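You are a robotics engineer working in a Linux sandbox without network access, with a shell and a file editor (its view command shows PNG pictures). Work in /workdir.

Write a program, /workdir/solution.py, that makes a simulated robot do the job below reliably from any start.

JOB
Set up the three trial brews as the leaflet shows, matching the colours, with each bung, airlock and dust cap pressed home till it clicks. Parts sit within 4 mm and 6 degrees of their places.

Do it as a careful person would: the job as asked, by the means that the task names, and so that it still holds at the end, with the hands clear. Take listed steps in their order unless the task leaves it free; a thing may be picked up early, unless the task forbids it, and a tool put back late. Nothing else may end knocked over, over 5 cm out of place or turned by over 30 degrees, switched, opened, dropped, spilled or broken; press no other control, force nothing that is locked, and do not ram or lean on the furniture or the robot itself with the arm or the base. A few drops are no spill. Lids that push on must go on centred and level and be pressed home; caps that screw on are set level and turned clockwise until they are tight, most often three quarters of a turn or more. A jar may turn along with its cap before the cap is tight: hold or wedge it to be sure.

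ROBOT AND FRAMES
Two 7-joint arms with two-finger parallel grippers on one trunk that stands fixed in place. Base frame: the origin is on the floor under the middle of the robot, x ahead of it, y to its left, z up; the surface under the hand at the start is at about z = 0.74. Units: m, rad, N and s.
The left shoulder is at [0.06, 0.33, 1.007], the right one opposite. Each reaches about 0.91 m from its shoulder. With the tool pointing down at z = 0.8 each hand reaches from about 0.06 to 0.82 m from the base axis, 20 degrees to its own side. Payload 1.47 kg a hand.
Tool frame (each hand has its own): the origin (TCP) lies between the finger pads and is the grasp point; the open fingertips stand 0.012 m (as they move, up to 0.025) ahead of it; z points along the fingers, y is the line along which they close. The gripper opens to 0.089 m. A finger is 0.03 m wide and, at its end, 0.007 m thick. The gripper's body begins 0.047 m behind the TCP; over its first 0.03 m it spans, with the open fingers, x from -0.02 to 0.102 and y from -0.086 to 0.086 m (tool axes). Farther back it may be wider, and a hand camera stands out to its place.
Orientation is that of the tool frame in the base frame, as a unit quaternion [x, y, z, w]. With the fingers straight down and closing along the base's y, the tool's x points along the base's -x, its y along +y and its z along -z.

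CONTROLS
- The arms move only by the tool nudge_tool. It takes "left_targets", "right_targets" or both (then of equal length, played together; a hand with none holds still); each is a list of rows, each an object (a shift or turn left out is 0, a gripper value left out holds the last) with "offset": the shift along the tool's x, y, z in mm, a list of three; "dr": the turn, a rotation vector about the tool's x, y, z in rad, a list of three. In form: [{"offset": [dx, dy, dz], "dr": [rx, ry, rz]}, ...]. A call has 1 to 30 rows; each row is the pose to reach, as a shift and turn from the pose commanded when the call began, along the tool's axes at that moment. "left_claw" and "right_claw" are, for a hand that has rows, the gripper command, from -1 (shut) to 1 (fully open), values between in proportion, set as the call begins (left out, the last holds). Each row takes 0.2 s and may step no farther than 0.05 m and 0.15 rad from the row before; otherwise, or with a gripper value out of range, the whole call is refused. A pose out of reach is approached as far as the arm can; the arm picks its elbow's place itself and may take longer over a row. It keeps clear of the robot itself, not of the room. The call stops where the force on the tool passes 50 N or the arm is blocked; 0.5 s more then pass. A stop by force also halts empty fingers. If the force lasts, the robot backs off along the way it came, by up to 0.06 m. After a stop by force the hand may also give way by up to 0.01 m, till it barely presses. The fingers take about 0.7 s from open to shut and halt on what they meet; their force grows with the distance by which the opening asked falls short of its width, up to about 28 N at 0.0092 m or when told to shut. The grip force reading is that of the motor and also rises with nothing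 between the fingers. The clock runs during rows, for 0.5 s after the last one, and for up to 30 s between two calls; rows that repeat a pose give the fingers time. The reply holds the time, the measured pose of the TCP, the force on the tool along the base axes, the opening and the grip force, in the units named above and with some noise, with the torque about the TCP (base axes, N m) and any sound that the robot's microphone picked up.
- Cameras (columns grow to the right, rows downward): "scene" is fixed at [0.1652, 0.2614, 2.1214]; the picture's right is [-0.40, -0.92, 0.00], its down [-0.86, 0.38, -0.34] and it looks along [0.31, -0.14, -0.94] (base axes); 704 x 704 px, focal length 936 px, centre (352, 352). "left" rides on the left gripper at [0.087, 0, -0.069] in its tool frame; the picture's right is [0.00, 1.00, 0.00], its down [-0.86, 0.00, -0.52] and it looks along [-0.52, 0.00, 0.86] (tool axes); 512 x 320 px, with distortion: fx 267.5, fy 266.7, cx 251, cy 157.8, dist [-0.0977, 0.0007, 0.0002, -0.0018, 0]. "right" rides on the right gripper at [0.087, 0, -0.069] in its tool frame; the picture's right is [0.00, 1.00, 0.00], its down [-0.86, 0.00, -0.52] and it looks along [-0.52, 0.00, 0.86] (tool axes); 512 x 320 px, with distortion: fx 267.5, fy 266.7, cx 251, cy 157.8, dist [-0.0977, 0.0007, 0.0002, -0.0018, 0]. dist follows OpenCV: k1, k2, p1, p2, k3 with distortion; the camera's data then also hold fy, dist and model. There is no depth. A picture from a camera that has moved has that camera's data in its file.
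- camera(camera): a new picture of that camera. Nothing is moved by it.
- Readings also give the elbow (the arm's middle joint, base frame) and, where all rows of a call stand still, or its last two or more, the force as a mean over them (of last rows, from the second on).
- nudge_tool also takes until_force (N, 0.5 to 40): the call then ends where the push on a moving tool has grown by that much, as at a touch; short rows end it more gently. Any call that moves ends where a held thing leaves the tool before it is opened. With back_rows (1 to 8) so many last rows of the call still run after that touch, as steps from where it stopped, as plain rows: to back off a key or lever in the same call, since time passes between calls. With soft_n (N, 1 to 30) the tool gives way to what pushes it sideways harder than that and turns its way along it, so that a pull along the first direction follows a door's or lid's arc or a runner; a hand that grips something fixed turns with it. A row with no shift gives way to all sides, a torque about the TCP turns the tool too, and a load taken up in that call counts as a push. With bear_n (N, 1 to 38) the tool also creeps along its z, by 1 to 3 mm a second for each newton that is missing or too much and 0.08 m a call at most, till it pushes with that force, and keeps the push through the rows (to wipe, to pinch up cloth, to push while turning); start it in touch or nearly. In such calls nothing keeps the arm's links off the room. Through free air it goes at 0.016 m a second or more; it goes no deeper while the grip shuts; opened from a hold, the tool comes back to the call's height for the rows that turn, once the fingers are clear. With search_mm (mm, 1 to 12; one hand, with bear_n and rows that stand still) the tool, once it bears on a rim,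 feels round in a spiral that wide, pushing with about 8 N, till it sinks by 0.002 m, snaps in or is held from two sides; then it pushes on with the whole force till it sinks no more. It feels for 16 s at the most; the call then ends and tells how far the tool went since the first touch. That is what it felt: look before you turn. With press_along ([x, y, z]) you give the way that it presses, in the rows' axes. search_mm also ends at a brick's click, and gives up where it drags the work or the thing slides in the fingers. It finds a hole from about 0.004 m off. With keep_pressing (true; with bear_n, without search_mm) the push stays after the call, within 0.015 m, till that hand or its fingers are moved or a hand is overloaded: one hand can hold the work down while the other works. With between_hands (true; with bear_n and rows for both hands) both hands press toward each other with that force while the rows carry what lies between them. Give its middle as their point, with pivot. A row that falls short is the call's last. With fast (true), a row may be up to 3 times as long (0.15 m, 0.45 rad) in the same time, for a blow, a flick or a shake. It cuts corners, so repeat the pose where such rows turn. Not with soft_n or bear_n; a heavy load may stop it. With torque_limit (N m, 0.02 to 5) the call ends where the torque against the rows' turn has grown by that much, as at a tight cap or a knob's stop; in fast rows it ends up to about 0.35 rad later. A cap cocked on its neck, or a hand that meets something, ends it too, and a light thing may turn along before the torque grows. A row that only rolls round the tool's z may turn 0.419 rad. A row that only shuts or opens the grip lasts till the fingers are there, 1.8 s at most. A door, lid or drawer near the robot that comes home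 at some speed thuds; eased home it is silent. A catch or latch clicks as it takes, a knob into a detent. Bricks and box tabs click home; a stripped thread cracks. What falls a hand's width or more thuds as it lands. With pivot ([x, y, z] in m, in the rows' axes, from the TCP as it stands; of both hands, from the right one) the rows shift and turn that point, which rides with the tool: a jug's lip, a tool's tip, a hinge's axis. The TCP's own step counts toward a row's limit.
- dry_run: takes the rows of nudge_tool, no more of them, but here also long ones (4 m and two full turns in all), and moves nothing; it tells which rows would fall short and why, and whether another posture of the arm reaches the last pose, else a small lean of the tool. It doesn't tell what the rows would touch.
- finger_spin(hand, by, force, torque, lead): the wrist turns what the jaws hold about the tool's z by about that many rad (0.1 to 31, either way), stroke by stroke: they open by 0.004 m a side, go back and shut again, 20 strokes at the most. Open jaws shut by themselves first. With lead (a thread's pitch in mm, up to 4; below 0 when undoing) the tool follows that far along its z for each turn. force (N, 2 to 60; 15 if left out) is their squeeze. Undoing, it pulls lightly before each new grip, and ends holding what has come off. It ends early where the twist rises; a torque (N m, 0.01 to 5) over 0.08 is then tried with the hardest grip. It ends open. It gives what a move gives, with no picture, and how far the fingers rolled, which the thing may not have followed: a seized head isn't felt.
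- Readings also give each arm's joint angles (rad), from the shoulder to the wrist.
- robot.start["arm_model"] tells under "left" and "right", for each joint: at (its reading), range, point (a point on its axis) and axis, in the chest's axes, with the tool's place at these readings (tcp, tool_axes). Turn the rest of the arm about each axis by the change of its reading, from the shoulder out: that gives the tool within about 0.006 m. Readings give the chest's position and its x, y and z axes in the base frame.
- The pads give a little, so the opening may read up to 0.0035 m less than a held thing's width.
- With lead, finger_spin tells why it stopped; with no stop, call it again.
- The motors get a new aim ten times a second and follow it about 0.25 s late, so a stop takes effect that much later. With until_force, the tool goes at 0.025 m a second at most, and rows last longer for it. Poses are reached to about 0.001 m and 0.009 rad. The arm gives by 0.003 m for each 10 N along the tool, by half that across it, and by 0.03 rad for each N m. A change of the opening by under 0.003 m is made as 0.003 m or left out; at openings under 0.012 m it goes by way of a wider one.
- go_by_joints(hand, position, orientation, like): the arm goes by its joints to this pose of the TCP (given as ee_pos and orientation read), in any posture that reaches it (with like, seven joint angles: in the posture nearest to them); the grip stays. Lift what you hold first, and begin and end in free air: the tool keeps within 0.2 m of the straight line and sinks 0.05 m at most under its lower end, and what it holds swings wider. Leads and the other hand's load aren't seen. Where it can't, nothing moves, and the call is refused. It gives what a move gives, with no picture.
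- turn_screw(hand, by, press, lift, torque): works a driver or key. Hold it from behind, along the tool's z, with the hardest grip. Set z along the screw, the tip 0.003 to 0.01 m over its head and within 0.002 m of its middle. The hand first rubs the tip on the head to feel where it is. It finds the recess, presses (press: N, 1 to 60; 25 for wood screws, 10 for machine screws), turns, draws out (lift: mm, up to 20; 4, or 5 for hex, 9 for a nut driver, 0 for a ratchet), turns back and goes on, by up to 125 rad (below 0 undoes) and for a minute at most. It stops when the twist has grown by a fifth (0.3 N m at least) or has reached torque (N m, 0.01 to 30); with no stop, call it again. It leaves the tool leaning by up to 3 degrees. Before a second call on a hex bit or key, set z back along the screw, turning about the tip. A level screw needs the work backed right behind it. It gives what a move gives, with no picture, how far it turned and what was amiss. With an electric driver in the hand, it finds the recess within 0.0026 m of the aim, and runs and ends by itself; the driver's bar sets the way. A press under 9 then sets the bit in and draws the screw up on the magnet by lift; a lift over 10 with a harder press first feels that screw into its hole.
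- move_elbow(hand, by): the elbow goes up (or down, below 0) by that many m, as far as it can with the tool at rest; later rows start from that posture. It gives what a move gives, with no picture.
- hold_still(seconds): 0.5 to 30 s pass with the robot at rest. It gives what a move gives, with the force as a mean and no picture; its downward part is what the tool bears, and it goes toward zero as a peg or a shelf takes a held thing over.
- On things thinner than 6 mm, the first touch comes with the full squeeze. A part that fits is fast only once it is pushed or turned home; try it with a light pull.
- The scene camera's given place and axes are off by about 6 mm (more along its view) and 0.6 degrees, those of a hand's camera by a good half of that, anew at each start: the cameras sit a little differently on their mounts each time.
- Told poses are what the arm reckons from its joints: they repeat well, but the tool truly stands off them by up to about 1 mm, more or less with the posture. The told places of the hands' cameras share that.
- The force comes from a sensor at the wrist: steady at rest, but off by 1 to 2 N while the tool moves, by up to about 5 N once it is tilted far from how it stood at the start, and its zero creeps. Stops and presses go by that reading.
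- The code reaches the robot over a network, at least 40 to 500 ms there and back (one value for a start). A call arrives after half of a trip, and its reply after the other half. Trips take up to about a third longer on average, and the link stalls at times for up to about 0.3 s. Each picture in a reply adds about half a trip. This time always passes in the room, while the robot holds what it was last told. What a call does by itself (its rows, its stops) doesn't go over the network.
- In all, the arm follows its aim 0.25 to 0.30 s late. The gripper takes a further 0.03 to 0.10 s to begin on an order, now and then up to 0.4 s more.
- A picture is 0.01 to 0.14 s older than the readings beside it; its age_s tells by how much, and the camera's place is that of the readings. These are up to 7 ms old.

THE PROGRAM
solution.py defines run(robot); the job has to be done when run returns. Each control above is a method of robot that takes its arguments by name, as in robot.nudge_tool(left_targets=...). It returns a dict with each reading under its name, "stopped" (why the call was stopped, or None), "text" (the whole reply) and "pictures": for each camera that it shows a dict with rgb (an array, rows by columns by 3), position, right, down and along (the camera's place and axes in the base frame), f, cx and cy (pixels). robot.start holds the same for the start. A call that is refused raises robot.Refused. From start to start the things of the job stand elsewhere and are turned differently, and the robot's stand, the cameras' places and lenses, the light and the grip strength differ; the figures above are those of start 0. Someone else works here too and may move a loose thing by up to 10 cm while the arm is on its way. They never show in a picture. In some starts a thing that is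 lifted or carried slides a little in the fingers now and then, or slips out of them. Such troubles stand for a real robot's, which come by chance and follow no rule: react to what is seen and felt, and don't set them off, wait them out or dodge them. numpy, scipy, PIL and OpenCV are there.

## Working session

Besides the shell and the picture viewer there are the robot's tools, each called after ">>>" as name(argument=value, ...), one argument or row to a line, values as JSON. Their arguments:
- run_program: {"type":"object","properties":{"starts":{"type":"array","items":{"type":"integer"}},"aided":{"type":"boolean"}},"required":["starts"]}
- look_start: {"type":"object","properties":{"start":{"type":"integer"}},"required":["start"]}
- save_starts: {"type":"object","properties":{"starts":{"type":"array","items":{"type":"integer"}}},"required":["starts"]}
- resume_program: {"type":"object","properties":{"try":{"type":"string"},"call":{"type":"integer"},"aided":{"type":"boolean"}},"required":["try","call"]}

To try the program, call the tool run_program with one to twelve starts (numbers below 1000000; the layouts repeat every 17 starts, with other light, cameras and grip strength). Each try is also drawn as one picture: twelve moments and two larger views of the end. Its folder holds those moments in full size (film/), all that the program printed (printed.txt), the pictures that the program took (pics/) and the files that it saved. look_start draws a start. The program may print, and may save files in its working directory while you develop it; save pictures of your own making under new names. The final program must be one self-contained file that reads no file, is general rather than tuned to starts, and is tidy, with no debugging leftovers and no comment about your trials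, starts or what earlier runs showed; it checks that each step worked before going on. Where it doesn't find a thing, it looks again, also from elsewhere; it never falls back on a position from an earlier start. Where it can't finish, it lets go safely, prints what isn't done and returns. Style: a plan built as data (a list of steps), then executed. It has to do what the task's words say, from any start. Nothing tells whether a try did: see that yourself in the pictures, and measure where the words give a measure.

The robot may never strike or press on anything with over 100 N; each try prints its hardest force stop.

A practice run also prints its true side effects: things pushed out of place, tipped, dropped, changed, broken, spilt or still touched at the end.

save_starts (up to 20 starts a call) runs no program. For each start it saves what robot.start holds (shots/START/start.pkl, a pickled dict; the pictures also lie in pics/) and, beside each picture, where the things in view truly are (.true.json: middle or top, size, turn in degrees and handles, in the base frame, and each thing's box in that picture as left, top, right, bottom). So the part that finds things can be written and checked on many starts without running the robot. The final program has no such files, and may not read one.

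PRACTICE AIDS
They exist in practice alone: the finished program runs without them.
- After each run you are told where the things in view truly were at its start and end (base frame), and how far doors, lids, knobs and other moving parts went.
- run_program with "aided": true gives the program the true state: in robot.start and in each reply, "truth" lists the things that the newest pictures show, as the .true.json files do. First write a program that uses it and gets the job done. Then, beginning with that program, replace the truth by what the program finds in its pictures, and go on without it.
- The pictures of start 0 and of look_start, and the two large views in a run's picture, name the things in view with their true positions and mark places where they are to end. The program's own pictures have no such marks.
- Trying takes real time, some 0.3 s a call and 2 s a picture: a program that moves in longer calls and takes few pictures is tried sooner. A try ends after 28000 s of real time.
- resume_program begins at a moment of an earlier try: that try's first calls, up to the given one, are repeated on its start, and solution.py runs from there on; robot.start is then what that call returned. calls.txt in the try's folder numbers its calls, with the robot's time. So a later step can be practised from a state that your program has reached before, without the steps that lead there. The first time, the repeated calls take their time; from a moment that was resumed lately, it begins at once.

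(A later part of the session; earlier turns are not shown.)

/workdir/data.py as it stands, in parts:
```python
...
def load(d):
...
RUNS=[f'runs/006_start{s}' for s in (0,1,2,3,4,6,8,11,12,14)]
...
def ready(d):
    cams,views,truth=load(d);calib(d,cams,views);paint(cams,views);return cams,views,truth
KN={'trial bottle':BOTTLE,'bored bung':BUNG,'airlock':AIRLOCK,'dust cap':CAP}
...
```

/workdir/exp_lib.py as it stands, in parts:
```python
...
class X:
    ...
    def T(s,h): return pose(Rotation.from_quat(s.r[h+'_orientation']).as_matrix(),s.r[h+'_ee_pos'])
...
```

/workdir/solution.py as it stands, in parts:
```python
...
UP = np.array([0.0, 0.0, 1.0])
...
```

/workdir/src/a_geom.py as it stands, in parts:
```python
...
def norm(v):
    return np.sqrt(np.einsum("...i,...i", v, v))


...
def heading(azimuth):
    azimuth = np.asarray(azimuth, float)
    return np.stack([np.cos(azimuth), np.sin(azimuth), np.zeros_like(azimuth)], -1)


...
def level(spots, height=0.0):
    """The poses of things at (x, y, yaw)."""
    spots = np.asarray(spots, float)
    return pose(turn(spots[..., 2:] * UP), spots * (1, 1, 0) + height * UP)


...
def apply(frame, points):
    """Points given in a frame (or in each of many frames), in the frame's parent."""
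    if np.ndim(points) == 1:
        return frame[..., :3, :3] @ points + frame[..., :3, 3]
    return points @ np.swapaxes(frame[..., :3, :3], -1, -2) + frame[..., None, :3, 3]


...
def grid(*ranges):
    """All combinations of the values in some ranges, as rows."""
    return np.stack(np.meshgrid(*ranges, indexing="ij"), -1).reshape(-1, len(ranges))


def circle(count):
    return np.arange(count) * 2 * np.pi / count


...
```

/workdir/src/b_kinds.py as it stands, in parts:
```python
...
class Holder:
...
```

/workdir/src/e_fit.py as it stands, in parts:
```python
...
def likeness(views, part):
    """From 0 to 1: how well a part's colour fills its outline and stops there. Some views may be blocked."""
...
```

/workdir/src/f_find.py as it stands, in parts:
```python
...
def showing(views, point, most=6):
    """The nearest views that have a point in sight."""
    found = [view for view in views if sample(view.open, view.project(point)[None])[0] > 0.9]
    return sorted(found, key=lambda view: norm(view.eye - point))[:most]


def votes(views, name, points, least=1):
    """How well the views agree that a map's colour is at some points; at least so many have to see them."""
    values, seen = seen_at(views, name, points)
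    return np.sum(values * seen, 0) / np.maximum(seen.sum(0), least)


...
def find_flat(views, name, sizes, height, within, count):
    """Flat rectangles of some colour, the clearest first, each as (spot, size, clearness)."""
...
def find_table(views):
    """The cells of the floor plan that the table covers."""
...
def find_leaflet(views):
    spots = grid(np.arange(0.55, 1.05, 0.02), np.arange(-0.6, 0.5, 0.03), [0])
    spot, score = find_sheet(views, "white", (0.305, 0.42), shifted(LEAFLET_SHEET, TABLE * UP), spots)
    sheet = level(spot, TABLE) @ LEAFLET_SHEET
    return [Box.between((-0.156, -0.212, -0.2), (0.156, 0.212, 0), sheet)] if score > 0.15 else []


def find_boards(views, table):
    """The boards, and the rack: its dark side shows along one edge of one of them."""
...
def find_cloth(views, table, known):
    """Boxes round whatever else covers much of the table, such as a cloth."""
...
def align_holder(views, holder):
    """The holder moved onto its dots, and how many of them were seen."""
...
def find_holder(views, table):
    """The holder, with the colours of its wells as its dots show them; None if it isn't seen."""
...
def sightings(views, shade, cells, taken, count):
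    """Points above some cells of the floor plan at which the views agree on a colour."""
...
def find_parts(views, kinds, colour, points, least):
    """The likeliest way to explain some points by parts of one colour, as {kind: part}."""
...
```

```bash
cd /workdir && cat src/f_find.py; cat data.py t.py mont.py
```

```text
# ----------------------------------------------------------------------------------------------
# Finding things on the table
# ----------------------------------------------------------------------------------------------
CELL = 0.005
FLOOR_PLAN = np.stack(np.meshgrid(np.arange(0.15, 1.2, CELL), np.arange(-0.95, 0.85, CELL), [0.0], indexing="ij"), -1)[:, :, 0]
LEAFLET_SHEET = pose(turn((0, -np.radians(60), 0)), (0.0762, 0, 0.132))     # from the middle of its foot


def seen_at(views, name, points):
    """For each view and point: the value of a map there, and whether the point is in sight."""
    pixels = [view.project(points) for view in views]
    return (np.array([sample(view.map(name), at) for view, at in zip(views, pixels)]),
            np.array([sample(view.open, at) for view, at in zip(views, pixels)]) > 0.9)


def showing(views, point, most=6):
    """The nearest views that have a point in sight."""
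    found = [view for view in views if sample(view.open, view.project(point)[None])[0] > 0.9]
    return sorted(found, key=lambda view: norm(view.eye - point))[:most]


def votes(views, name, points, least=1):
    """How well the views agree that a map's colour is at some points; at least so many have to see them."""
    values, seen = seen_at(views, name, points)
    return np.sum(values * seen, 0) / np.maximum(seen.sum(0), least)


def peaks(values, width, count, least):
    """The indices of the highest local peaks."""
    found = np.argwhere((values == ndimage.maximum_filter(values, width)) & (values > least))
    return [tuple(index) for index in sorted(found, key=lambda index: -values[tuple(index)])[:count]]


def border(length, width):
    """Points along the edge of a rectangle."""
    steps = np.linspace(-0.5, 0.5, 16)
    return np.vstack([grid(steps, (-0.5, 0.5), [0]), grid((-0.5, 0.5), steps, [0])]) * (length, width, 0)


def find_sheet(views, name, size, face, spots):
    """The (x, y, yaw) of a rectangle of some colour, near the best of some spots, and how clearly it shows."""
    def contrast(tried, band):
        inside, outside = (votes(views, name, apply(level(tried) @ face, border(*(np.array(size) + 2 * by))), 2)
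                           for by in (-band, band))
        return inside.mean(1) - outside.mean(1)

    spot, step = spots[contrast(spots, 0.02).argmax()], 0.016
    while step > 0.0004:
        near = spot + step * grid((0, -1, 1), (0, -1, 1), (0, -7, 7))
        best = contrast(near, max(step, 0.003)).argmax()
        spot, step = near[best], step if best else step / 2
    return spot, contrast(spot[None], 0.008)[0]


def find_flat(views, name, sizes, height, within, count):
    """Flat rectangles of some colour, the clearest first, each as (spot, size, clearness)."""
    shown = ndimage.gaussian_filter(votes(views, name, FLOOR_PLAN + height * UP, 2) * within, 0.05 / CELL)
    found = []
    for index in peaks(shown, int(0.15 / CELL), count, 0.15):
        spots = FLOOR_PLAN[index] + grid((-0.02, 0, 0.02), (-0.02, 0, 0.02), circle(24)[:12])
        tried = [(*find_sheet(views, name, size, pose(position=height * UP), spots), size) for size in sizes]
        found.append(max(tried, key=lambda sheet: sheet[1]))
    return [(spot, size, score) for spot, score, size in sorted(found, key=lambda sheet: -sheet[1])]


def find_table(views):
    """The cells of the floor plan that the table covers."""
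    green = ndimage.binary_opening(votes(views, "green", FLOOR_PLAN + TABLE * UP, 2) > 0.7, np.ones((7, 7)))
    labels, _ = ndimage.label(green)
    if not labels.any():
        raise Trouble("the table is not in sight")
    cells = FLOOR_PLAN[labels == np.bincount(labels[green]).argmax()]
    low, high = np.percentile(cells, [0.3, 99.7], axis=0)
    return np.all((FLOOR_PLAN >= low) & (FLOOR_PLAN <= high), -1)


def find_leaflet(views):
    spots = grid(np.arange(0.55, 1.05, 0.02), np.arange(-0.6, 0.5, 0.03), [0])
    spot, score = find_sheet(views, "white", (0.305, 0.42), shifted(LEAFLET_SHEET, TABLE * UP), spots)
    sheet = level(spot, TABLE) @ LEAFLET_SHEET
    return [Box.between((-0.156, -0.212, -0.2), (0.156, 0.212, 0), sheet)] if score > 0.15 else []


def find_boards(views, table):
    """The boards, and the rack: its dark side shows along one edge of one of them."""
    boards, racks = [], []
    for spot, size, score in find_flat(views, "wood", ((0.22, 0.22), (0.22, 0.2), (0.2, 0.22)), BOARD_TOP, table, 2):
        if score < 0.3:
            continue
        boards.append(Box.between((-size[0] / 2, -size[1] / 2, 0), (size[0] / 2, size[1] / 2, 0.01), level(spot, TABLE)))
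        for frame in level(spot + circle(4)[:, None] * UP, TABLE) if size[0] == size[1] else ():
            side, top = (votes(views, "wood", apply(frame, grid(np.linspace(-0.09, 0.09, 19), [y], [z]))).mean()
                         for y, z in ((0.055, 0.016), (0.075, 0.032)))
            racks.append((top - side, Box.between((-0.1, 0.055, 0), (0.1, 0.095, 0.032), frame)))
    return boards + [rack for _, rack in sorted(racks, key=lambda rack: -rack[0])[:1]]


def find_cloth(views, table, known):
    """Boxes round whatever else covers much of the table, such as a cloth."""
    cells = FLOOR_PLAN + 0.76 * UP
    covered = table & (votes(views, "green", cells) < 0.2) & (clearance(known, cells[:, :, None]) > 0.03)
    labels, _ = ndimage.label(covered)
    found = []
    for label in np.unique(labels[ndimage.binary_erosion(covered, np.ones((17, 17)))]):
        middle, size, angle = cv2.minAreaRect(np.float32(cells[labels == label][:, :2]))
        found.append(Box(level((*middle, np.radians(angle)), TABLE), np.r_[np.array(size) / 2, 0.06]))
    return found


def align_holder(views, holder):
    """The holder moved onto its dots, and how many of them were seen."""
    normal, pull, count = np.diag([1e-3, 1e-3, 1e-4]), np.zeros(3), 0
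    for colour in holder.colours:
        expected = holder.dot(colour)
        near = [view for view in showing(views, expected.middle) if likeness([view], expected) > 0.15]
        dot = fit_outline(near, expected, SLIDING)
        if likeness(near, dot) > 0.55:
            arm = expected.middle - holder.frame[:3, 3]
            slopes = np.array([[1, 0, -arm[1]], [0, 1, arm[0]]])
            normal, pull = normal + slopes.T @ slopes, pull + slopes.T @ (dot.middle - expected.middle)[:2]
            count += 1
    change = level(np.linalg.solve(normal, pull))
    frame = pose(change[:3, :3] @ holder.frame[:3, :3], holder.frame[:3, 3] + change[:3, 3])
    return Holder(frame, holder.colours), count


def find_holder(views, table):
    """The holder, with the colours of its wells as its dots show them; None if it isn't seen."""
    tried = []
    for spot, _, _ in find_flat(views, "dark wood", ((0.28, 0.1),), HOLDER_TOP, table, 4):
        for frame in level(spot + grid([0], [0], (0, np.pi)), HOLDER_TOP):
            dots = apply(frame, WELLS + DOT_OFFSET)[:, None] + grid((-0.003, 0.003), (-0.003, 0.003), [0])
            shown = {colour: votes(views, colour, dots, 2).mean(1) for colour in COLOURS}
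            tried += [(sum(shown[colour][i] for i, colour in enumerate(colours)), Holder(frame, colours))
                      for colours in itertools.permutations(COLOURS)]
    if not tried:
        return None
    holder, dots = align_holder(views, max(tried, key=lambda holder: holder[0])[1])
    return holder if dots >= 2 else None


def sightings(views, shade, cells, taken, count):
    """Points above some cells of the floor plan at which the views agree on a colour."""
    big = shade.endswith("liquid")
    points = cells[:, :, None] + np.array((0.77, 0.785, 0.8) if big else (0.752, 0.762, 0.775, 0.79, 0.805))[:, None] * UP
    agreed = votes(views, shade, points, min(len(views), 3) - 0.5) ** 2
    agreed *= clearance(taken, points[..., None, :], enough=0.01) > 0.003
    agreed = ndimage.gaussian_filter(agreed, np.array((1, 1, 0)) * (0.015 if big else 0.005) / CELL)
    found = []
    for index in peaks(agreed, (5, 5, 5), 3 * count, 0.12):
        around = tuple(slice(max(i - 2, 0), i + 3) for i in index)
        point = np.average(points[around].reshape(-1, 3), 0, agreed[around].ravel() ** 4)
        if len(found) < count and all(norm(point - other) > (0.05 if big else 0.018) for other in found):
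            found.append(point)
    return found


def neck_shown(views, bottle):
    """How clearly the glass of a bottle's neck shows where it should be."""
    points = apply(bottle.frame, grid((-0.007, 0.007), (-0.007, 0.007), (0.112, 0.12, 0.128)))
    return votes(views, "glass", points).mean()


def recognise(views, kind, colour, point):
    """The best fit of a part at a point, and a score for it."""
    near, tried = showing(views, point), []
    for guess in guesses(near, kind, colour, point) if len(near) > 1 else ():
        part = fit_outline(near, guess)
        if kind == CAP and part.axis[2] < 0:
            part = replace(part, axis=-part.axis)
        score = likeness(near, part) - 20 * max(TABLE - 0.004 - part.lowest, 0)
        tried.append((score + (0.2 * neck_shown(near, part) if kind == BOTTLE else 0), part))
    score, part = max(tried, key=lambda fit: fit[0], default=(0.0, None))
    if part and min(part.lean, np.pi - part.lean) < np.radians(9):
        straight = fit_outline(near, replace(part, axis=UP * np.sign(part.axis[2])), UNTURNED)
        if likeness(near, straight) > likeness(near, part) - 0.02:
            part = straight
    return score, part


def overlap(one, other):
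    middles, _ = one.balls()
    return other.distance(middles).min() < 0


def find_parts(views, kinds, colour, points, least):
    """The likeliest way to explain some points by parts of one colour, as {kind: part}."""
    options = []
    for kind in kinds:
        fits = sorted((recognise(views, kind, colour, point) for point in points), key=lambda fit: -fit[0])
        options.append([(score - least, part) for score, part in fits if score > least] + [(0.0, None)])

    def worth(choice):
        parts = [part for _, part in choice if part]
        apart = not any(overlap(one, other) for one, other in itertools.permutations(parts, 2))
        return sum(score ** 2 for score, _ in choice) if apart else -1
    return {part.kind: part for _, part in max(itertools.product(*options), key=worth) if part}


import pickle,glob,sys,time
from scipy.optimize import least_squares
from mont import mont
for f in sorted(glob.glob('src/*.py')): exec(compile(open(f).read(),f,'exec'))
np.set_printoptions(suppress=True,linewidth=200,precision=4)
def load(d):
    log=pickle.load(open(d+'/log.pkl','rb'));cams={};views=[];truth={}
    for e in log:
        h=e['hand'];r=e['read'];T=pose(Rotation.from_quat(r[h+'_orientation']).as_matrix(),r[h+'_ee_pos'])
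        if h not in cams: cams[h]=Camera(e['pic'],T)
        v=View(cams[h],e['pic'],T,r[h+'_finger_gap']);v.hand=h;views.append(v)
        for t in (e.get('truth') or []): truth[(t['name'],tuple(t['centre']))]=t
    for h,c in cams.items():
        M=np.array([np.linalg.inv(v.tool)@v.told for v in views if v.hand==h])
        c.on_tool=pose(Rotation.from_matrix(M[:,:3,:3]).mean().as_matrix(),M[:,:3,3].mean(0))
    for v in views: v.tool=v.told@np.linalg.inv(v.camera.on_tool)
    return cams,views,list(truth.values())
RUNS=[f'runs/006_start{s}' for s in (0,1,2,3,4,6,8,11,12,14)]
def calib(d,cams,views):
    x=pickle.load(open('cal.pkl','rb'))[d]
    for k,c in enumerate(cams.values()): c.error=x[6*k:6*k+6].copy()
    for v in views: v.settle()
def paint(cams,views):
    for h,c in cams.items():
        px=np.concatenate([w.raw[w.open>0][::7] for w in views if w.hand==h]).astype(float)
        g=(px[:,1]>px[:,0]*0.95)&(px[:,1]>px[:,2]*1.15)&(px[:,1]>60);c.table_colour=np.median(px[g],0)
    for v in views: v.paint()
def ready(d):
    cams,views,truth=load(d);calib(d,cams,views);paint(cams,views);return cams,views,truth
KN={'trial bottle':BOTTLE,'bored bung':BUNG,'airlock':AIRLOCK,'dust cap':CAP}
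def overlay(v,parts,centre,r,size=300,solid=False):
    p=v.project(centre);half=r*267/norm(centre-v.eye);S=size/2/half
    M=np.array([[S,0,size/2-S*p[0]],[0,S,size/2-S*p[1]]]);im=cv2.warpAffine(v.raw[...,::-1].copy(),M,(size,size),flags=cv2.INTER_CUBIC)
    g=(np.indices((size,size))[::-1].reshape(2,-1).T-M[:,2])/S;rays=v.rays(g)
    for pt in parts:
        for cyl,col in ((pt.kind.painted,(255,255,255)),(pt.kind.solid,(255,255,0)))[:1+solid]:
            m=(outline_distance(v.eye,rays,pt.foot,pt.axis,cyl).reshape(size,size)<0).astype('u1')
            e=(m-cv2.erode(m,np.ones((3,3))))>0;e&=(np.indices(e.shape).sum(0)%4<2);im[e]=col
    return im
def close0():
    cams,views,truth=load(RUNS[0]);calib(RUNS[0],cams,views)
    extra=[]
    for c in pickle.load(open('runs/004_start0/log.pkl','rb')):
        (h,p),=c['pictures'].items();v=View(cams[h],p,Camera.told(p)@np.linalg.inv(cams[h].on_tool),.0888);v.hand=h;extra.append(v)
    paint(cams,views+extra);return cams,views,extra,truth
def fits(d):
    K={k.name:k for k in KN.values()}
    return [(Part(K[n],c,m,a),t) for n,c,m,a,t in pickle.load(open('fits.pkl','rb'))[d]]
def close10():
    cams,views,truth=load('runs/005_start10');calibrate(views);ex=[]
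    for n in ('008','009','010','011','012','013'):
        for i,e in enumerate(pickle.load(open(f'runs/{n}_start10/log.pkl','rb'))):
            h=e['hand'];v=View(cams[h],e['pic'],Camera.told(e['pic'])@np.linalg.inv(cams[h].on_tool),e['read'][h+'_finger_gap']);v.hand=h;v.truth=e['truth'];v.name=f'{n}.{i}';v.paint();ex.append(v)
    for v in views: v.paint()
    return cams,views,ex
exec(open('data.py').read())
for d in RUNS:
    cams,views,truth=ready(d);T={t['name']:t for t in truth};t0=time.time()
    table=find_table(views);c=FLOOR_PLAN[table];L=find_leaflet(views);t1=time.time();B=find_boards(views,table);t2=time.time();H=find_holder(views,table);t3=time.time()
    C=find_cloth(views,table,L+B+[H.box()]);t4=time.time()
    def err(F,t,off=(0,0,0),per=360): 
        G=level([*t['centre'][:2],np.radians(t['yaw'])]);e=F[:2,3]-apply(G,np.array(off,float))[:2]
        return (e*1000).round(1).tolist()+[float(((np.degrees(np.arctan2(F[1,0],F[0,0]))-t['yaw']+per/2)%per-per/2).round(1))]
    F=L[0].frame@pose(position=(0,0,.1))@np.linalg.inv(LEAFLET_SHEET)
    bs=sorted(B[:2],key=lambda b:b.frame[1,3])
    print(d[-7:],c.min(0)[:2],c.max(0)[:2],'L',err(F,T['trial brew leaflet'],(0,-.0995,0),90),'B',err(bs[0].frame,T['airlock board'],per=90),err(bs[1].frame,T['bottle board'],per=90),'R',err(B[2].frame,T['airlock board'],(0,.075,0)),'H',err(H.frame,T['bottle holder']),H.colours==COLOURS,[(b.frame[:2,3].round(2).tolist(),b.half[:2].round(2).tolist()) for b in C],np.diff([t0,t1,t2,t3,t4]).round(1))
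import cv2,numpy as np,sys
def mont(ims,cols,out,scale=1):
    ims=[cv2.imread(i) if isinstance(i,str) else i for i in ims]
    h=max(i.shape[0] for i in ims);w=max(i.shape[1] for i in ims)
    ims=[cv2.copyMakeBorder(i,0,h-i.shape[0],0,w-i.shape[1],0) for i in ims]
    while len(ims)%cols: ims.append(np.zeros_like(ims[0]))
    m=np.vstack([np.hstack(ims[i:i+cols]) for i in range(0,len(ims),cols)])
    if scale!=1: m=cv2.resize(m,None,fx=scale,fy=scale,interpolation=cv2.INTER_CUBIC if scale>1 else cv2.INTER_AREA)
    cv2.imwrite(out,m)
if __name__=='__main__':
    mont(sys.argv[3:],int(sys.argv[1]),'v/a.png',float(sys.argv[2]))
```

View /workdir/start0/pics/000_scene.png

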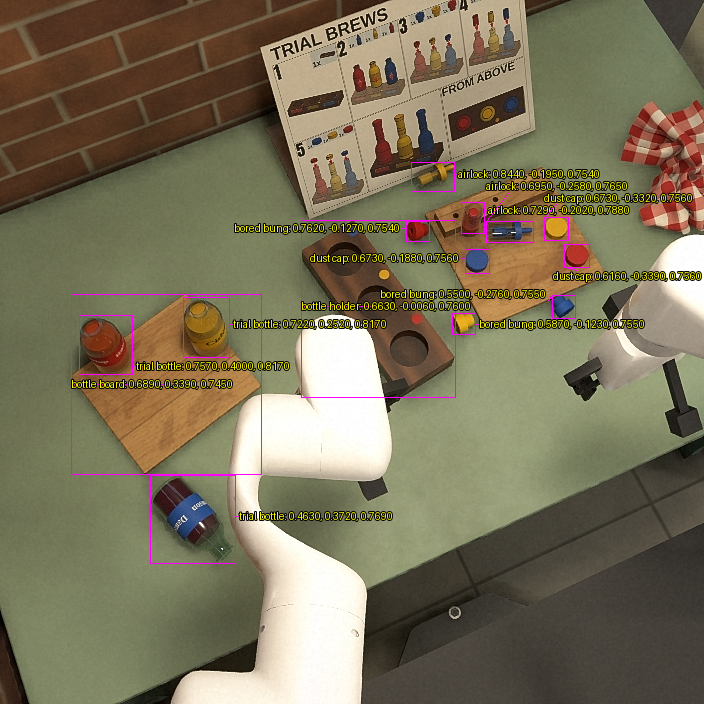

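```bash
cd /workdir && cat exp_lib.py probe.py; ls runs/006_start11 runs/006_start11/pics; ls shots/11 shots/11/pics; python3 -c "
import json;print(json.dumps(json.load(open('shots/11/pics/000_scene.true.json')))[:3500])"
```

```text
import pickle
class X:
    def __init__(s,robot):
        s.robot=robot; st=robot.start; s.out=open('out.txt','w')
        s.r=dict(st)
        if 'arm_model' not in st: st=dict(st,arm_model=MODEL)
        chest=pose(np.array(st['chest axes']).T,st['chest position'])
        s.K={h:Kinematics(st['arm_model'][h],chest) for h in ('left','right')}
        s.log=[]
    def p(s,*a): print(*a,file=s.out,flush=True)
    def T(s,h): return pose(Rotation.from_quat(s.r[h+'_orientation']).as_matrix(),s.r[h+'_ee_pos'])
    def take(s,r,h,tag=''):
        s.r.update(r)
        extra=[l for l in r['text'].split('\n') if not l.startswith(('left','right','chest','clock'))]
        s.p(tag,h,r.get('clock'),r.get(h+'_ee_pos'),'F',r.get(h+'_force'),'M',r.get(h+'_ft_torque'),'gap',r.get(h+'_finger_gap'),r.get(h+'_grip_force'),'stop',r['stopped'],extra,{k:v for k,v in r.items() if not k.startswith(('left','right','chest','clock','text','pictures','stopped','truth'))})
        return r
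    def go(s,h,T,tag='go'):
        q,st=s.K[h].solve(T[None],6)
        r=s.robot.go_by_joints(hand=h,position=T[:3,3].tolist(),orientation=Rotation.from_matrix(T[:3,:3]).as_quat().tolist(),like=q[0].tolist())
        s.take(r,h,tag); return s.still(h)
    def still(s,h,t=0.5): return s.take(s.robot.hold_still(seconds=t),h,'still')
    def line(s,h,T,step=0.02,claw=None,tag='line',extra=0,**kw):
        A=s.T(h); rel=np.linalg.inv(A)@T; d=rel[:3,3]; w=turn_of(rel[:3,:3])
        n=max(1,int(np.ceil(max(norm(d)/step,norm(w)/0.12))))
        rows=[dict(offset=(d*1000*min(k,n)/n).tolist(),dr=(w*min(k,n)/n).tolist()) for k in range(1,n+1+extra)]
        a={h+'_targets':rows}
        if claw is not None: a[h+'_claw']=claw
        return s.take(s.robot.nudge_tool(**a,**kw),h,tag)
    def rel(s,h,d,**kw): return s.line(h,shifted(s.T(h),np.array(d,float)),**kw)
    def claw(s,h,gap,n=1,tag='claw'):
        return s.take(s.robot.nudge_tool(**{h+'_targets':[dict(offset=[0,0,0])]*n,h+'_claw':float(np.clip(gap/0.089*2-1,-1,1))}),h,tag)
    def stay(s,h,n=3,tag='stay',**kw):
        return s.take(s.robot.nudge_tool(**{h+'_targets':[dict(offset=[0,0,0])]*n},**kw),h,tag)
    def pic(s,h,names=()):
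        c=s.robot.camera(camera=h); 
        if h!='scene': s.log.append(dict(hand=h,pic=c['pictures'][h],read={k:v for k,v in s.r.items() if k!='pictures'},truth=c.get('truth')))
        pickle.dump(s.log,open('log.pkl','wb'))
        for t in c.get('truth') or []:
            if t['name'] in names and abs(t['centre'][1]+0.09)<0.15: s.p('   truth',t['name'],t['centre'],t['tilt'])
        return c
import pickle
def run(robot):
    st=robot.start
    chest=pose(np.array(st['chest axes']).T,st['chest position'])
    K={h:Kinematics(st['arm_model'][h],chest) for h in ('left','right')}
    log=[dict(hand=h,pic=st['pictures'][h],read={k:v for k,v in st.items() if k!='pictures'}) for h in K]
    out=open('out.txt','w')
    def go(h,T):
        q,s=K[h].solve(T[None],6)
        try:
            r=robot.go_by_joints(hand=h,position=T[:3,3].tolist(),orientation=Rotation.from_matrix(T[:3,:3]).as_quat().tolist(),like=q[0].tolist())
        except robot.Refused as e:
            print('refused',e,q,s,file=out); return
        print(h,T[:3,3].round(3),s.round(2),q[0].round(2),(np.array(r[h+'_joint angles'])-q[0]).round(2),r['clock'],(K[h].forward(r[h+'_joint angles'])[0][0,:3,3]-r[h+'_ee_pos']).round(4),file=out)
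        return r
    def look(h,cam,az,lean,side=1):
        R=leaning(np.radians(az),np.radians(lean),side)
        r=go(h,pose(R,np.array(cam)-R@[0.087,0,-0.069]))
        if r:
            c=robot.camera(camera=h); log.append(dict(hand=h,pic=c['pictures'][h],read=r,truth=c.get('truth')))
    V=[(.44,-.13,-30,50),(.43,-.34,30,50),(.62,-.24,0,40),(.64,-.32,60,5),(.70,-.45,-60,5)]
    go('left',pose(leaning(0.,0.),[0.30,0.33,1.12]))
    for x,y,az,lean in V: look('right',(x,y,1.16),az,lean)
    go('right',pose(leaning(0.,0.),[0.30,-0.33,1.12]))
    for x,y,az,lean in V: look('left',(x,-y,1.16),-az,lean)
    pickle.dump(log,open('log.pkl','wb'))
SIDE=True
runs/006_start11:
calls.txt
film
film.png
log.pkl
out.txt
pics
printed.txt
solution.py

runs/006_start11/pics:
000_left.json
000_left.png
000_right.json
000_right.png
000_scene.json
000_scene.png
004_right.json
004_right.png
006_right.json
006_right.png
009_right.json
009_right.png
011_right.json
011_right.png
014_right.json
014_right.png
018_left.json
018_left.png
020_left.json
020_left.png
023_left.json
023_left.png
025_left.json
025_left.png
028_left.json
028_left.png
shots/11:
pics
start.pkl

shots/11/pics:
000_left.json
000_left.png
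000_left.true.json
000_right.json
000_right.png
000_right.true.json
000_scene.json
000_scene.png
000_scene.true.json
{"time_s": 0.0, "things": [{"name": "bottle holder", "centre": [0.591, -0.053, 0.76], "size": [0.28, 0.1, 0.04], "yaw": 177.0, "tilt": 0, "foot_top_z": [0.74, 0.78], "box": [319, 317, 355, 390]}, {"name": "trial bottle", "centre": [0.591, 0.197, 0.817], "size": [0.058, 0.058, 0.135], "yaw": -82.0, "tilt": 0, "foot_top_z": [0.75, 0.885], "box": [244, 331, 269, 367]}, {"name": "trial bottle", "centre": [0.646, 0.023, 0.797], "size": [0.058, 0.058, 0.135], "yaw": 154.0, "tilt": 61, "foot_top_z": [0.728, 0.865], "box": [291, 321, 330, 351]}, {"name": "trial bottle", "centre": [0.5, 0.201, 0.817], "size": [0.058, 0.058, 0.135], "yaw": 142.0, "tilt": 0, "foot_top_z": [0.75, 0.885], "box": [239, 353, 267, 391]}, {"name": "bored bung", "centre": [0.476, -0.464, 0.764], "size": [0.031, 0.029, 0.028], "yaw": -101.0, "tilt": 0, "foot_top_z": [0.75, 0.778], "box": [461, 355, 472, 367]}, {"name": "airlock", "centre": [0.557, -0.312, 0.765], "size": [0.03, 0.03, 0.072], "yaw": 82.0, "tilt": 90, "foot_top_z": [0.75, 0.78], "box": [405, 341, 422, 357]}, {"name": "dust cap", "centre": [0.484, -0.349, 0.756], "size": [0.036, 0.036, 0.013], "yaw": -79.0, "tilt": 0, "foot_top_z": [0.75, 0.763], "box": [424, 360, 436, 371]}, {"name": "bored bung", "centre": [0.42, -0.518, 0.754], "size": [0.031, 0.029, 0.028], "yaw": 124.0, "tilt": 180, "foot_top_z": [0.74, 0.768], "box": [482, 370, 493, 382]}, {"name": "airlock", "centre": [0.616, -0.498, 0.765], "size": [0.03, 0.03, 0.072], "yaw": -153.0, "tilt": 90, "foot_top_z": [0.75, 0.78], "box": [447, 325, 468, 335]}, {"name": "dust cap", "centre": [0.56, -0.511, 0.756], "size": [0.036, 0.036, 0.013], "yaw": 54.0, "tilt": 0, "foot_top_z":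 [0.75, 0.763], "box": [462, 337, 474, 348]}, {"name": "bored bung", "centre": [0.603, -0.427, 0.764], "size": [0.031, 0.029, 0.028], "yaw": 117.0, "tilt": 0, "foot_top_z": [0.75, 0.778], "box": [437, 329, 446, 339]}, {"name": "airlock", "centre": [0.71, -0.527, 0.755], "size": [0.03, 0.03, 0.072], "yaw": -36.0, "tilt": 90, "foot_top_z": [0.735, 0.775], "box": [446, 308, 467, 320]}, {"name": "dust cap", "centre": [0.535, -0.422, 0.756], "size": [0.036, 0.036, 0.013], "yaw": -122.0, "tilt": 0, "foot_top_z": [0.75, 0.763], "box": [440, 346, 452, 356]}, {"name": "airlock board", "centre": [0.578, -0.41, 0.756], "size": [0.22, 0.22, 0.032], "yaw": -90.0, "tilt": 0, "foot_top_z": [0.74, 0.772], "box": [399, 317, 481, 374]}, {"name": "bottle board", "centre": [0.542, 0.19, 0.745], "size": [0.22, 0.2, 0.01], "yaw": -82.0, "tilt": 0, "foot_top_z": [0.74, 0.75], "box": [226, 344, 302, 410]}, {"name": "gingham napkin", "centre": [0.576, -0.718, 0.761], "corners": [[0.697, -0.698, 0.744], [0.521, -0.625, 0.74], [0.487, -0.739, 0.74], [0.687, -0.819, 0.756]], "top_z": 0.801, "own_corners": [[0.541, -0.667, 0.74], [0.487, -0.739, 0.74], [0.686, -0.816, 0.74], [0.647, -0.649, 0.74]], "lies_open": 0.32, "box": [492, 310, 545, 356]}]}
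```

```bash
cd /workdir && python3 mont.py 3 1 runs/006_start11/pics/000_left.png runs/006_start11/pics/000_right.png runs/006_start11/pics/00[4-9]_right.png runs/006_start11/pics/01[14]_right.png runs/006_start11/pics/0[12][0358]_left.png
```

```text
(no output)
```

View /workdir/v/a.png

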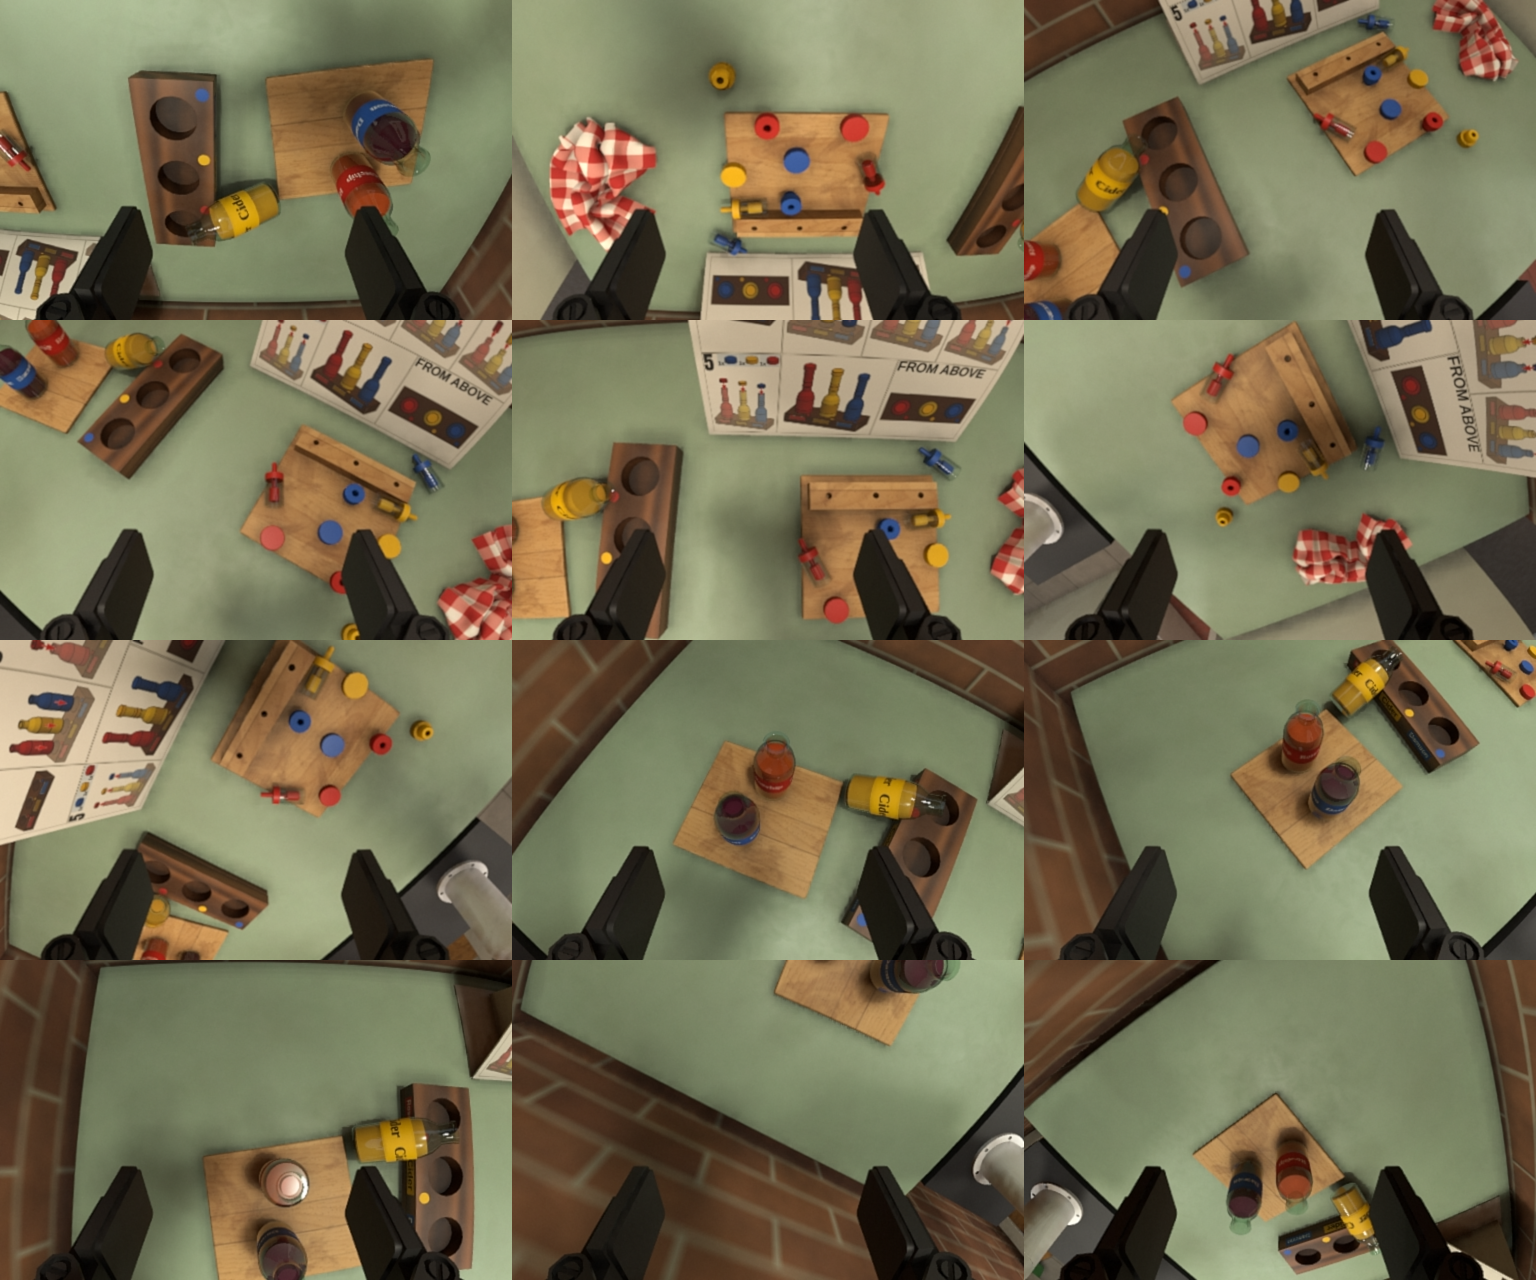

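```bash
cd /workdir && cat > t2.py <<'E'
exec(open('data.py').read())
d=RUNS[7]
cams,views,truth=ready(d);T={t['name']:t for t in truth}
table=find_table(views)
print(T['bottle holder'])
fl=find_flat(views,"dark wood",((0.28,0.1),),HOLDER_TOP,table,4)
print(fl)
t=T['bottle holder'];H=Holder(level([*t['centre'][:2],np.radians(t['yaw'])],HOLDER_TOP),COLOURS)
print(align_holder(views,H))
for c in COLOURS:
    e=H.dot(c);print(c,[round(likeness([v],e),2) for v in showing(views,e.middle)])
im=votes(views,'dark wood',FLOOR_PLAN+HOLDER_TOP*UP,2)
cv2.imwrite('v/a.png',cv2.resize((im*255).astype('u1')[::-1,::-1],None,fx=3,fy=3))
E
python3 t2.py
```

```text
{'name': 'bottle holder', 'centre': [0.591, -0.053, 0.76], 'size': [0.28, 0.1, 0.04], 'yaw': 177.0, 'tilt': 0, 'foot_top_z': [0.74, 0.78]}
[(array([ 0.5905, -0.042 , -0.1015]), (0.28, 0.1), np.float64(0.5506211685698613)), (array([ 0.904 , -0.1295,  0.0518]), (0.28, 0.1), np.float64(0.19768885809796866)), (array([ 0.5945, -0.74  ,  2.415 ]), (0.28, 0.1), np.float64(0.19471105078894957)), (array([ 0.819 , -0.439 ,  1.5883]), (0.28, 0.1), np.float64(0.1664580202589388))]
(Holder(frame=array([[-0.9982, -0.0599,  0.    ,  0.5912],
       [ 0.0599, -0.9982,  0.    , -0.0519],
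       [ 0.    ,  0.    ,  1.    ,  0.78  ],
       [ 0.    ,  0.    ,  0.    ,  1.    ]]), colours=('red', 'yellow', 'blue')), 3)
red [np.float64(0.7), np.float64(0.46), np.float64(0.68), np.float64(0.48), np.float64(0.0), np.float64(0.72)]
yellow [np.float64(0.7), np.float64(0.66), np.float64(0.62), np.float64(0.64), np.float64(0.56), np.float64(0.43)]
blue [np.float64(0.68), np.float64(0.79), np.float64(0.72), np.float64(0.74), np.float64(0.65), np.float64(0.58)]
```

View /workdir/v/a.png

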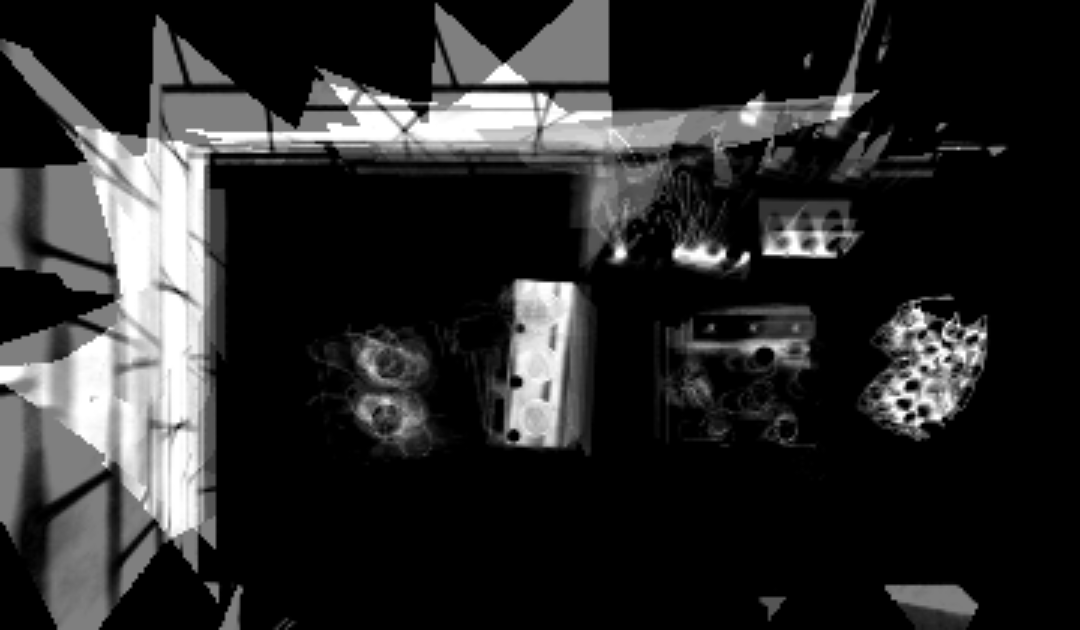

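```bash
cd /workdir && python3 - <<'E'
import re
s=open('src/f_find.py').read()
old=s[s.index("    tried = []\n    for spot, _, _ in find_flat(views, \"dark wood\""):s.index("    if not tried:\n        return None\n    holder, dots")]
new='''    tried, shifts, swings = [], np.arange(-0.016, 0.017, 0.004), np.arange(-0.08, 0.09, 0.04)
    for spot, _, clearness in find_flat(views, "dark wood", ((0.28, 0.1),), HOLDER_TOP, table, 3):
        frames = level(spot + grid(shifts, shifts, np.r_[swings, swings + np.pi]), HOLDER_TOP)
        dots = apply(frames, WELLS + DOT_OFFSET)[:, :, None] + 0.005 * heading(circle(4))
        shown = {colour: votes(views, colour, dots, 2).mean(2) for colour in COLOURS}
        for colours in itertools.permutations(COLOURS):
            scores = clearness + sum(shown[colour][:, i] for i, colour in enumerate(colours))
            tried.append((scores.max(), Holder(frames[scores.argmax()], colours)))
'''
s=s.replace(old,new)
s=s.replace("(0.0762, 0, 0.132))","(0.081, 0, 0.132))")
open('src/f_find.py','w').write(s)
E
python3 t.py
```

```text
_start0 [ 0.285 -0.7  ] [1.065 0.665] L [0.5, 0.0, 0.4] B [0.0, 1.0, 0.2] [-1.0, -2.0, 0.0] R [-0.0, 1.2, 0.2] H [0.3, -0.2, 0.3] True [([0.7, -0.57], [0.09, 0.12])] [0.2 0.5 0.5 0.1]
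_start1 [ 0.285 -0.65 ] [1.065 0.715] L [0.5, -0.8, 0.4] B [-0.5, 1.0, 0.2] [0.0, -0.5, 0.2] R [-0.5, 1.3, 0.2] H [-0.1, -0.1, 0.1] True [([0.69, -0.52], [0.09, 0.12])] [0.2 0.5 0.5 0.1]
_start2 [ 0.285 -0.75 ] [1.065 0.62 ] L [1.5, -1.7, 0.6] B [2.0, 0.5, -0.4] [-2.5, -1.0, 0.2] R [2.0, -0.0, -0.4] H [0.1, 0.4, 0.2] True [([0.7, -0.62], [0.09, 0.13])] [0.2 0.7 0.6 0.1]
_start3 [ 0.33 -0.8 ] [1.11  0.565] L [0.4, -3.2, 0.4] B [-1.5, -0.5, 0.2] [-1.5, -1.5, 0.0] R [-1.5, -0.2, 0.2] H [-0.6, -1.2, -0.4] True [([0.74, -0.68], [0.09, 0.13])] [0.2 1.  0.5 0.1]
_start4 [ 0.185 -0.65 ] [0.97  0.715] L [0.5, -0.8, 0.2] B [1.0, 1.0, 0.4] [1.5, -3.0, -0.6] R [1.2, 1.5, 0.4] H [1.0, -0.3, 0.2] True [([0.59, -0.52], [0.09, 0.12])] [0.2 0.6 0.5 0.1]
_start6 [ 0.235 -0.7  ] [1.005 0.665] L [-0.1, -1.0, 0.4] B [0.5, 1.5, 0.2] [0.0, -2.0, 0.4] R [0.5, 1.8, 0.2] H [-0.4, 0.4, -0.2] True [([0.64, -0.57], [0.09, 0.12])] [0.2 0.7 0.6 0.1]
_start8 [ 0.285 -0.695] [1.07  0.665] L [4.1, 2.7, 1.2] B [3.5, 1.5, 0.4] [-1.5, -1.0, 0.2] R [3.5, 2.0, 0.4] H [1.2, 1.7, 0.5] True [([0.7, -0.57], [0.08, 0.12])] [0.2 0.6 0.5 0.1]
start11 [ 0.18  -0.835] [0.97 0.52] L [-0.5, -1.2, -0.4] B [0.0, 0.0, -0.2] [-1.0, 0.0, 0.4] R [-0.0, -0.3, -0.2] H [0.2, 1.1, -0.4] True [([0.59, -0.72], [0.09, 0.12])] [0.2 0.6 0.5 0.1]
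start12 [ 0.18 -0.7 ] [0.97  0.665] L [2.4, -2.0, 0.4] B [1.5, 0.0, 0.4] [-2.0, -1.0, -0.2] R [1.5, 0.5, 0.4] H [0.6, -0.9, 0.8] True [([0.6, -0.57], [0.09, 0.12])] [0.2 0.6 0.5 0.1]
start14 [ 0.285 -0.65 ] [1.06  0.715] L [-0.5, 2.0, -0.2] B [-0.5, 1.0, 0.2] [9.5, -0.5, 0.4] R [-0.5, 1.3, 0.2] H [-1.0, -0.2, 0.5] True [([0.69, -0.52], [0.09, 0.12])] [0.2 0.5 0.4 0.1]
```

```bash
cd /workdir && cat > t.py <<'E'
exec(open('data.py').read())
def report(parts,truth,d):
    out=[]
    for name,K in KN.items():
        ts=[t for t in truth if t['name']==name]
        for c in COLOURS:
            p=parts.get((K,c))
            if p is None: out.append(f'  {c} {K.name}: MISSING');continue
            t=min(ts,key=lambda t:norm(p.middle-t['centre']));e=(p.middle-t['centre'])*1000;dt=np.degrees(p.lean)-t['tilt']
            if norm(e)>3 or abs(dt)>6: out.append(f'  {c} {K.name}: err {e.round(1)} tilt {np.degrees(p.lean):.0f} true {t["tilt"]} at {t["centre"]}')
    return out
for d in RUNS:
    cams,views,truth=ready(d);t0=time.time()
    table=find_table(views);L=find_leaflet(views);B=find_boards(views,table);H=find_holder(views,table)
    C=find_cloth(views,table,L+B+[H.box()]);t1=time.time()
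    parts={};cells=FLOOR_PLAN[np.ix_(table.any(1),table.any(0))]
    taken=L+B+[H.box()]+C
    for c in COLOURS:
        pts=sightings(views,c+' liquid',cells,taken,3)
        for k,p in find_parts(views,(BOTTLE,),c,pts,0.4).items(): parts[k,c]=p
    t2=time.time();taken=taken+list(parts.values())
    for c in COLOURS:
        pts=sightings(views,c,cells,taken,5)
        for k,p in find_parts(views,KINDS[1:],c,pts,0.3).items(): parts[k,c]=p
    print(d,np.diff([t0,t1,t2,time.time()]).round(1));print('\n'.join(report(parts,truth,d)),flush=True)
E
python3 t.py
```

```text
runs/006_start0 [1.2 4.5 8.7]
  red bottle: err [ 2.   0.5 -2.9] tilt 0 true 0 at [0.757, 0.4, 0.817]
  blue bottle: err [14.8 -4.3 31.3] tilt 18 true 90 at [0.463, 0.372, 0.769]
  yellow airlock: err [  40.9 -114.3   49.7] tilt 129 true 90 at [0.844, -0.195, 0.754]
  red dust cap: err [-0.1  0.6 -0.1] tilt 42 true 0 at [0.616, -0.339, 0.756]
  blue dust cap: err [0.4 0.6 0.3] tilt 20 true 0 at [0.673, -0.188, 0.756]
runs/006_start1 [1.2 3.5 8.3]
  red bottle: err [ 1.7  2.  -2.5] tilt 0 true 0 at [0.698, 0.479, 0.817]
  blue bottle: err [ -8.2 -22.6  20.1] tilt 55 true 90 at [0.598, 0.594, 0.769]
  red dust cap: err [-0.5  0.   2.9] tilt 39 true 23 at [0.794, -0.224, 0.753]
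  blue dust cap: err [-0.4  1.3 -0.4] tilt 11 true 0 at [0.65, -0.106, 0.756]
runs/006_start2 [1.2 3.7 7.9]
  red bottle: err [ 2.3  2.8 -4.7] tilt 0 true 0 at [0.682, 0.326, 0.817]
  blue bottle: err [-21.8 -33.5  27.7] tilt 59 true 90 at [0.569, 0.485, 0.769]
  red dust cap: err [ 1.9 -0.3 -0.1] tilt 43 true 0 at [0.673, -0.322, 0.756]
  blue dust cap: err [2.3 0.6 1.7] tilt 22 true 0 at [0.714, -0.258, 0.756]
runs/006_start3 [1.2 3.8 9.5]
  blue bottle: MISSING
  red airlock: err [143.  -67.5   7.7] tilt 61 true 0 at [0.803, -0.36, 0.788]
  blue airlock: err [174.9 -18.   35.2] tilt 63 true 78 at [0.769, -0.498, 0.758]
  red dust cap: err [-0.1 -1.2 -0.8] tilt 39 true 0 at [0.709, -0.345, 0.756]
  blue dust cap: err [ 0.  -0.   1.3] tilt 25 true 0 at [0.733, -0.267, 0.756]
runs/006_start4 [ 1.3  4.4 12.1]
  red bottle: err [  1.7 -41.6  17.7] tilt 71 true 90 at [0.593, 0.579, 0.769]
  blue bottle: err [ 3.5  2.  -5. ] tilt 0 true 0 at [0.616, 0.404, 0.817]
  yellow dust cap: err [ 0.3  0.  -0.6] tilt 10 true 0 at [0.548, -0.281, 0.756]
runs/006_start6 [ 1.2  4.1 10. ]
  red bottle: err [ 1.5  0.9 -2.5] tilt 0 true 0 at [0.697, 0.32, 0.817]
  blue bottle: MISSING
  blue airlock: err [-253.9  568.3    2.3] tilt 68 true 0 at [0.695, -0.198, 0.788]
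  red dust cap: err [0.1 0.8 0.8] tilt 34 true 0 at [0.606, -0.271, 0.756]
runs/006_start8 [ 1.3  4.6 10.2]
  red bottle: err [30.9 -0.7  3.6] tilt 83 true 90 at [0.459, 0.327, 0.769]
  blue bottle: err [ -8.7 -27.5  19.4] tilt 59 true 90 at [0.64, 0.544, 0.769]
  red bung: err [ 4.1 -0.3 -4.3] tilt 73 true 70 at [0.549, -0.313, 0.755]
  yellow bung: err [2.1 1.7 0.9] tilt 170 true 180 at [0.517, -0.18, 0.754]
  blue bung: err [139.2  58.3   3. ] tilt 65 true 90 at [0.542, -0.244, 0.755]
  yellow airlock: err [-63.9 420.8 -10.1] tilt 101 true 1 at [0.775, -0.161, 0.788]
  blue airlock: err [3.4 1.2 1.7] tilt 90 true 90 at [0.835, -0.308, 0.754]
  red dust cap: err [ 3.8  0.2 -2.2] tilt 41 true 0 at [0.617, -0.275, 0.756]
  yellow dust cap: err [ 4.7 -0.4 -0.9] tilt 41 true 0 at [0.656, -0.358, 0.756]
  blue dust cap: err [-73.4  31.1   0.2] tilt 46 true 0 at [0.617, -0.275, 0.756]
runs/006_start11 [1.3 4.1 9.8]
  red bottle: err [-3.4 -8.  -6.5] tilt 26 true 0 at [0.591, 0.197, 0.817]
  blue bottle: MISSING
  red dust cap: err [ 0.8 -0.5  0.6] tilt 25 true 0 at [0.484, -0.349, 0.756]
  blue dust cap: err [-0.8 -0.9  1.5] tilt 30 true 0 at [0.535, -0.422, 0.756]
runs/006_start12 [ 1.3  4.2 11. ]
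  blue bottle: err [25.1 -6.7 21.7] tilt 56 true 90 at [0.353, 0.414, 0.769]
  blue bung: err [0.4 0.4 2.1] tilt 9 true 0 at [0.477, -0.261, 0.764]
  red airlock: err [-0.6  1.   2.8] tilt 87 true 90 at [0.68, -0.027, 0.755]
  yellow airlock: err [2.5 0.1 2. ] tilt 87 true 90 at [0.495, -0.315, 0.765]
  blue airlock: err [110.7 109.6   7.8] tilt 16 true 7 at [0.651, -0.368, 0.787]
  red dust cap: err [1.8 0.2 2.6] tilt 11 true 0 at [0.597, -0.265, 0.756]
  yellow dust cap: err [2.3 0.2 2.1] tilt 0 true 0 at [0.573, -0.332, 0.756]
  blue dust cap: err [ 0.9 -0.3  4.4] tilt 23 true 0 at [0.573, -0.188, 0.756]
runs/006_start14 [ 1.2  3.9 11.2]
  red bottle: err [ 1.5  2.8 -5.9] tilt 0 true 0 at [0.749, 0.447, 0.817]
  yellow bottle: err [-3.6 -2.8  2.8] tilt 85 true 90 at [0.746, 0.19, 0.769]
  blue bottle: err [-3.6 -3.8  0.2] tilt 18 true 0 at [0.666, 0.476, 0.817]
  red airlock: err [ 34.6 -70.4  56.2] tilt 140 true 90 at [0.851, -0.217, 0.755]
  yellow airlock: err [-25.6 199.6  46.8] tilt 114 true 90 at [0.761, -0.006, 0.755]
  yellow dust cap: err [-0.9  1.7  1.4] tilt 47 true 0 at [0.701, -0.313, 0.756]
```

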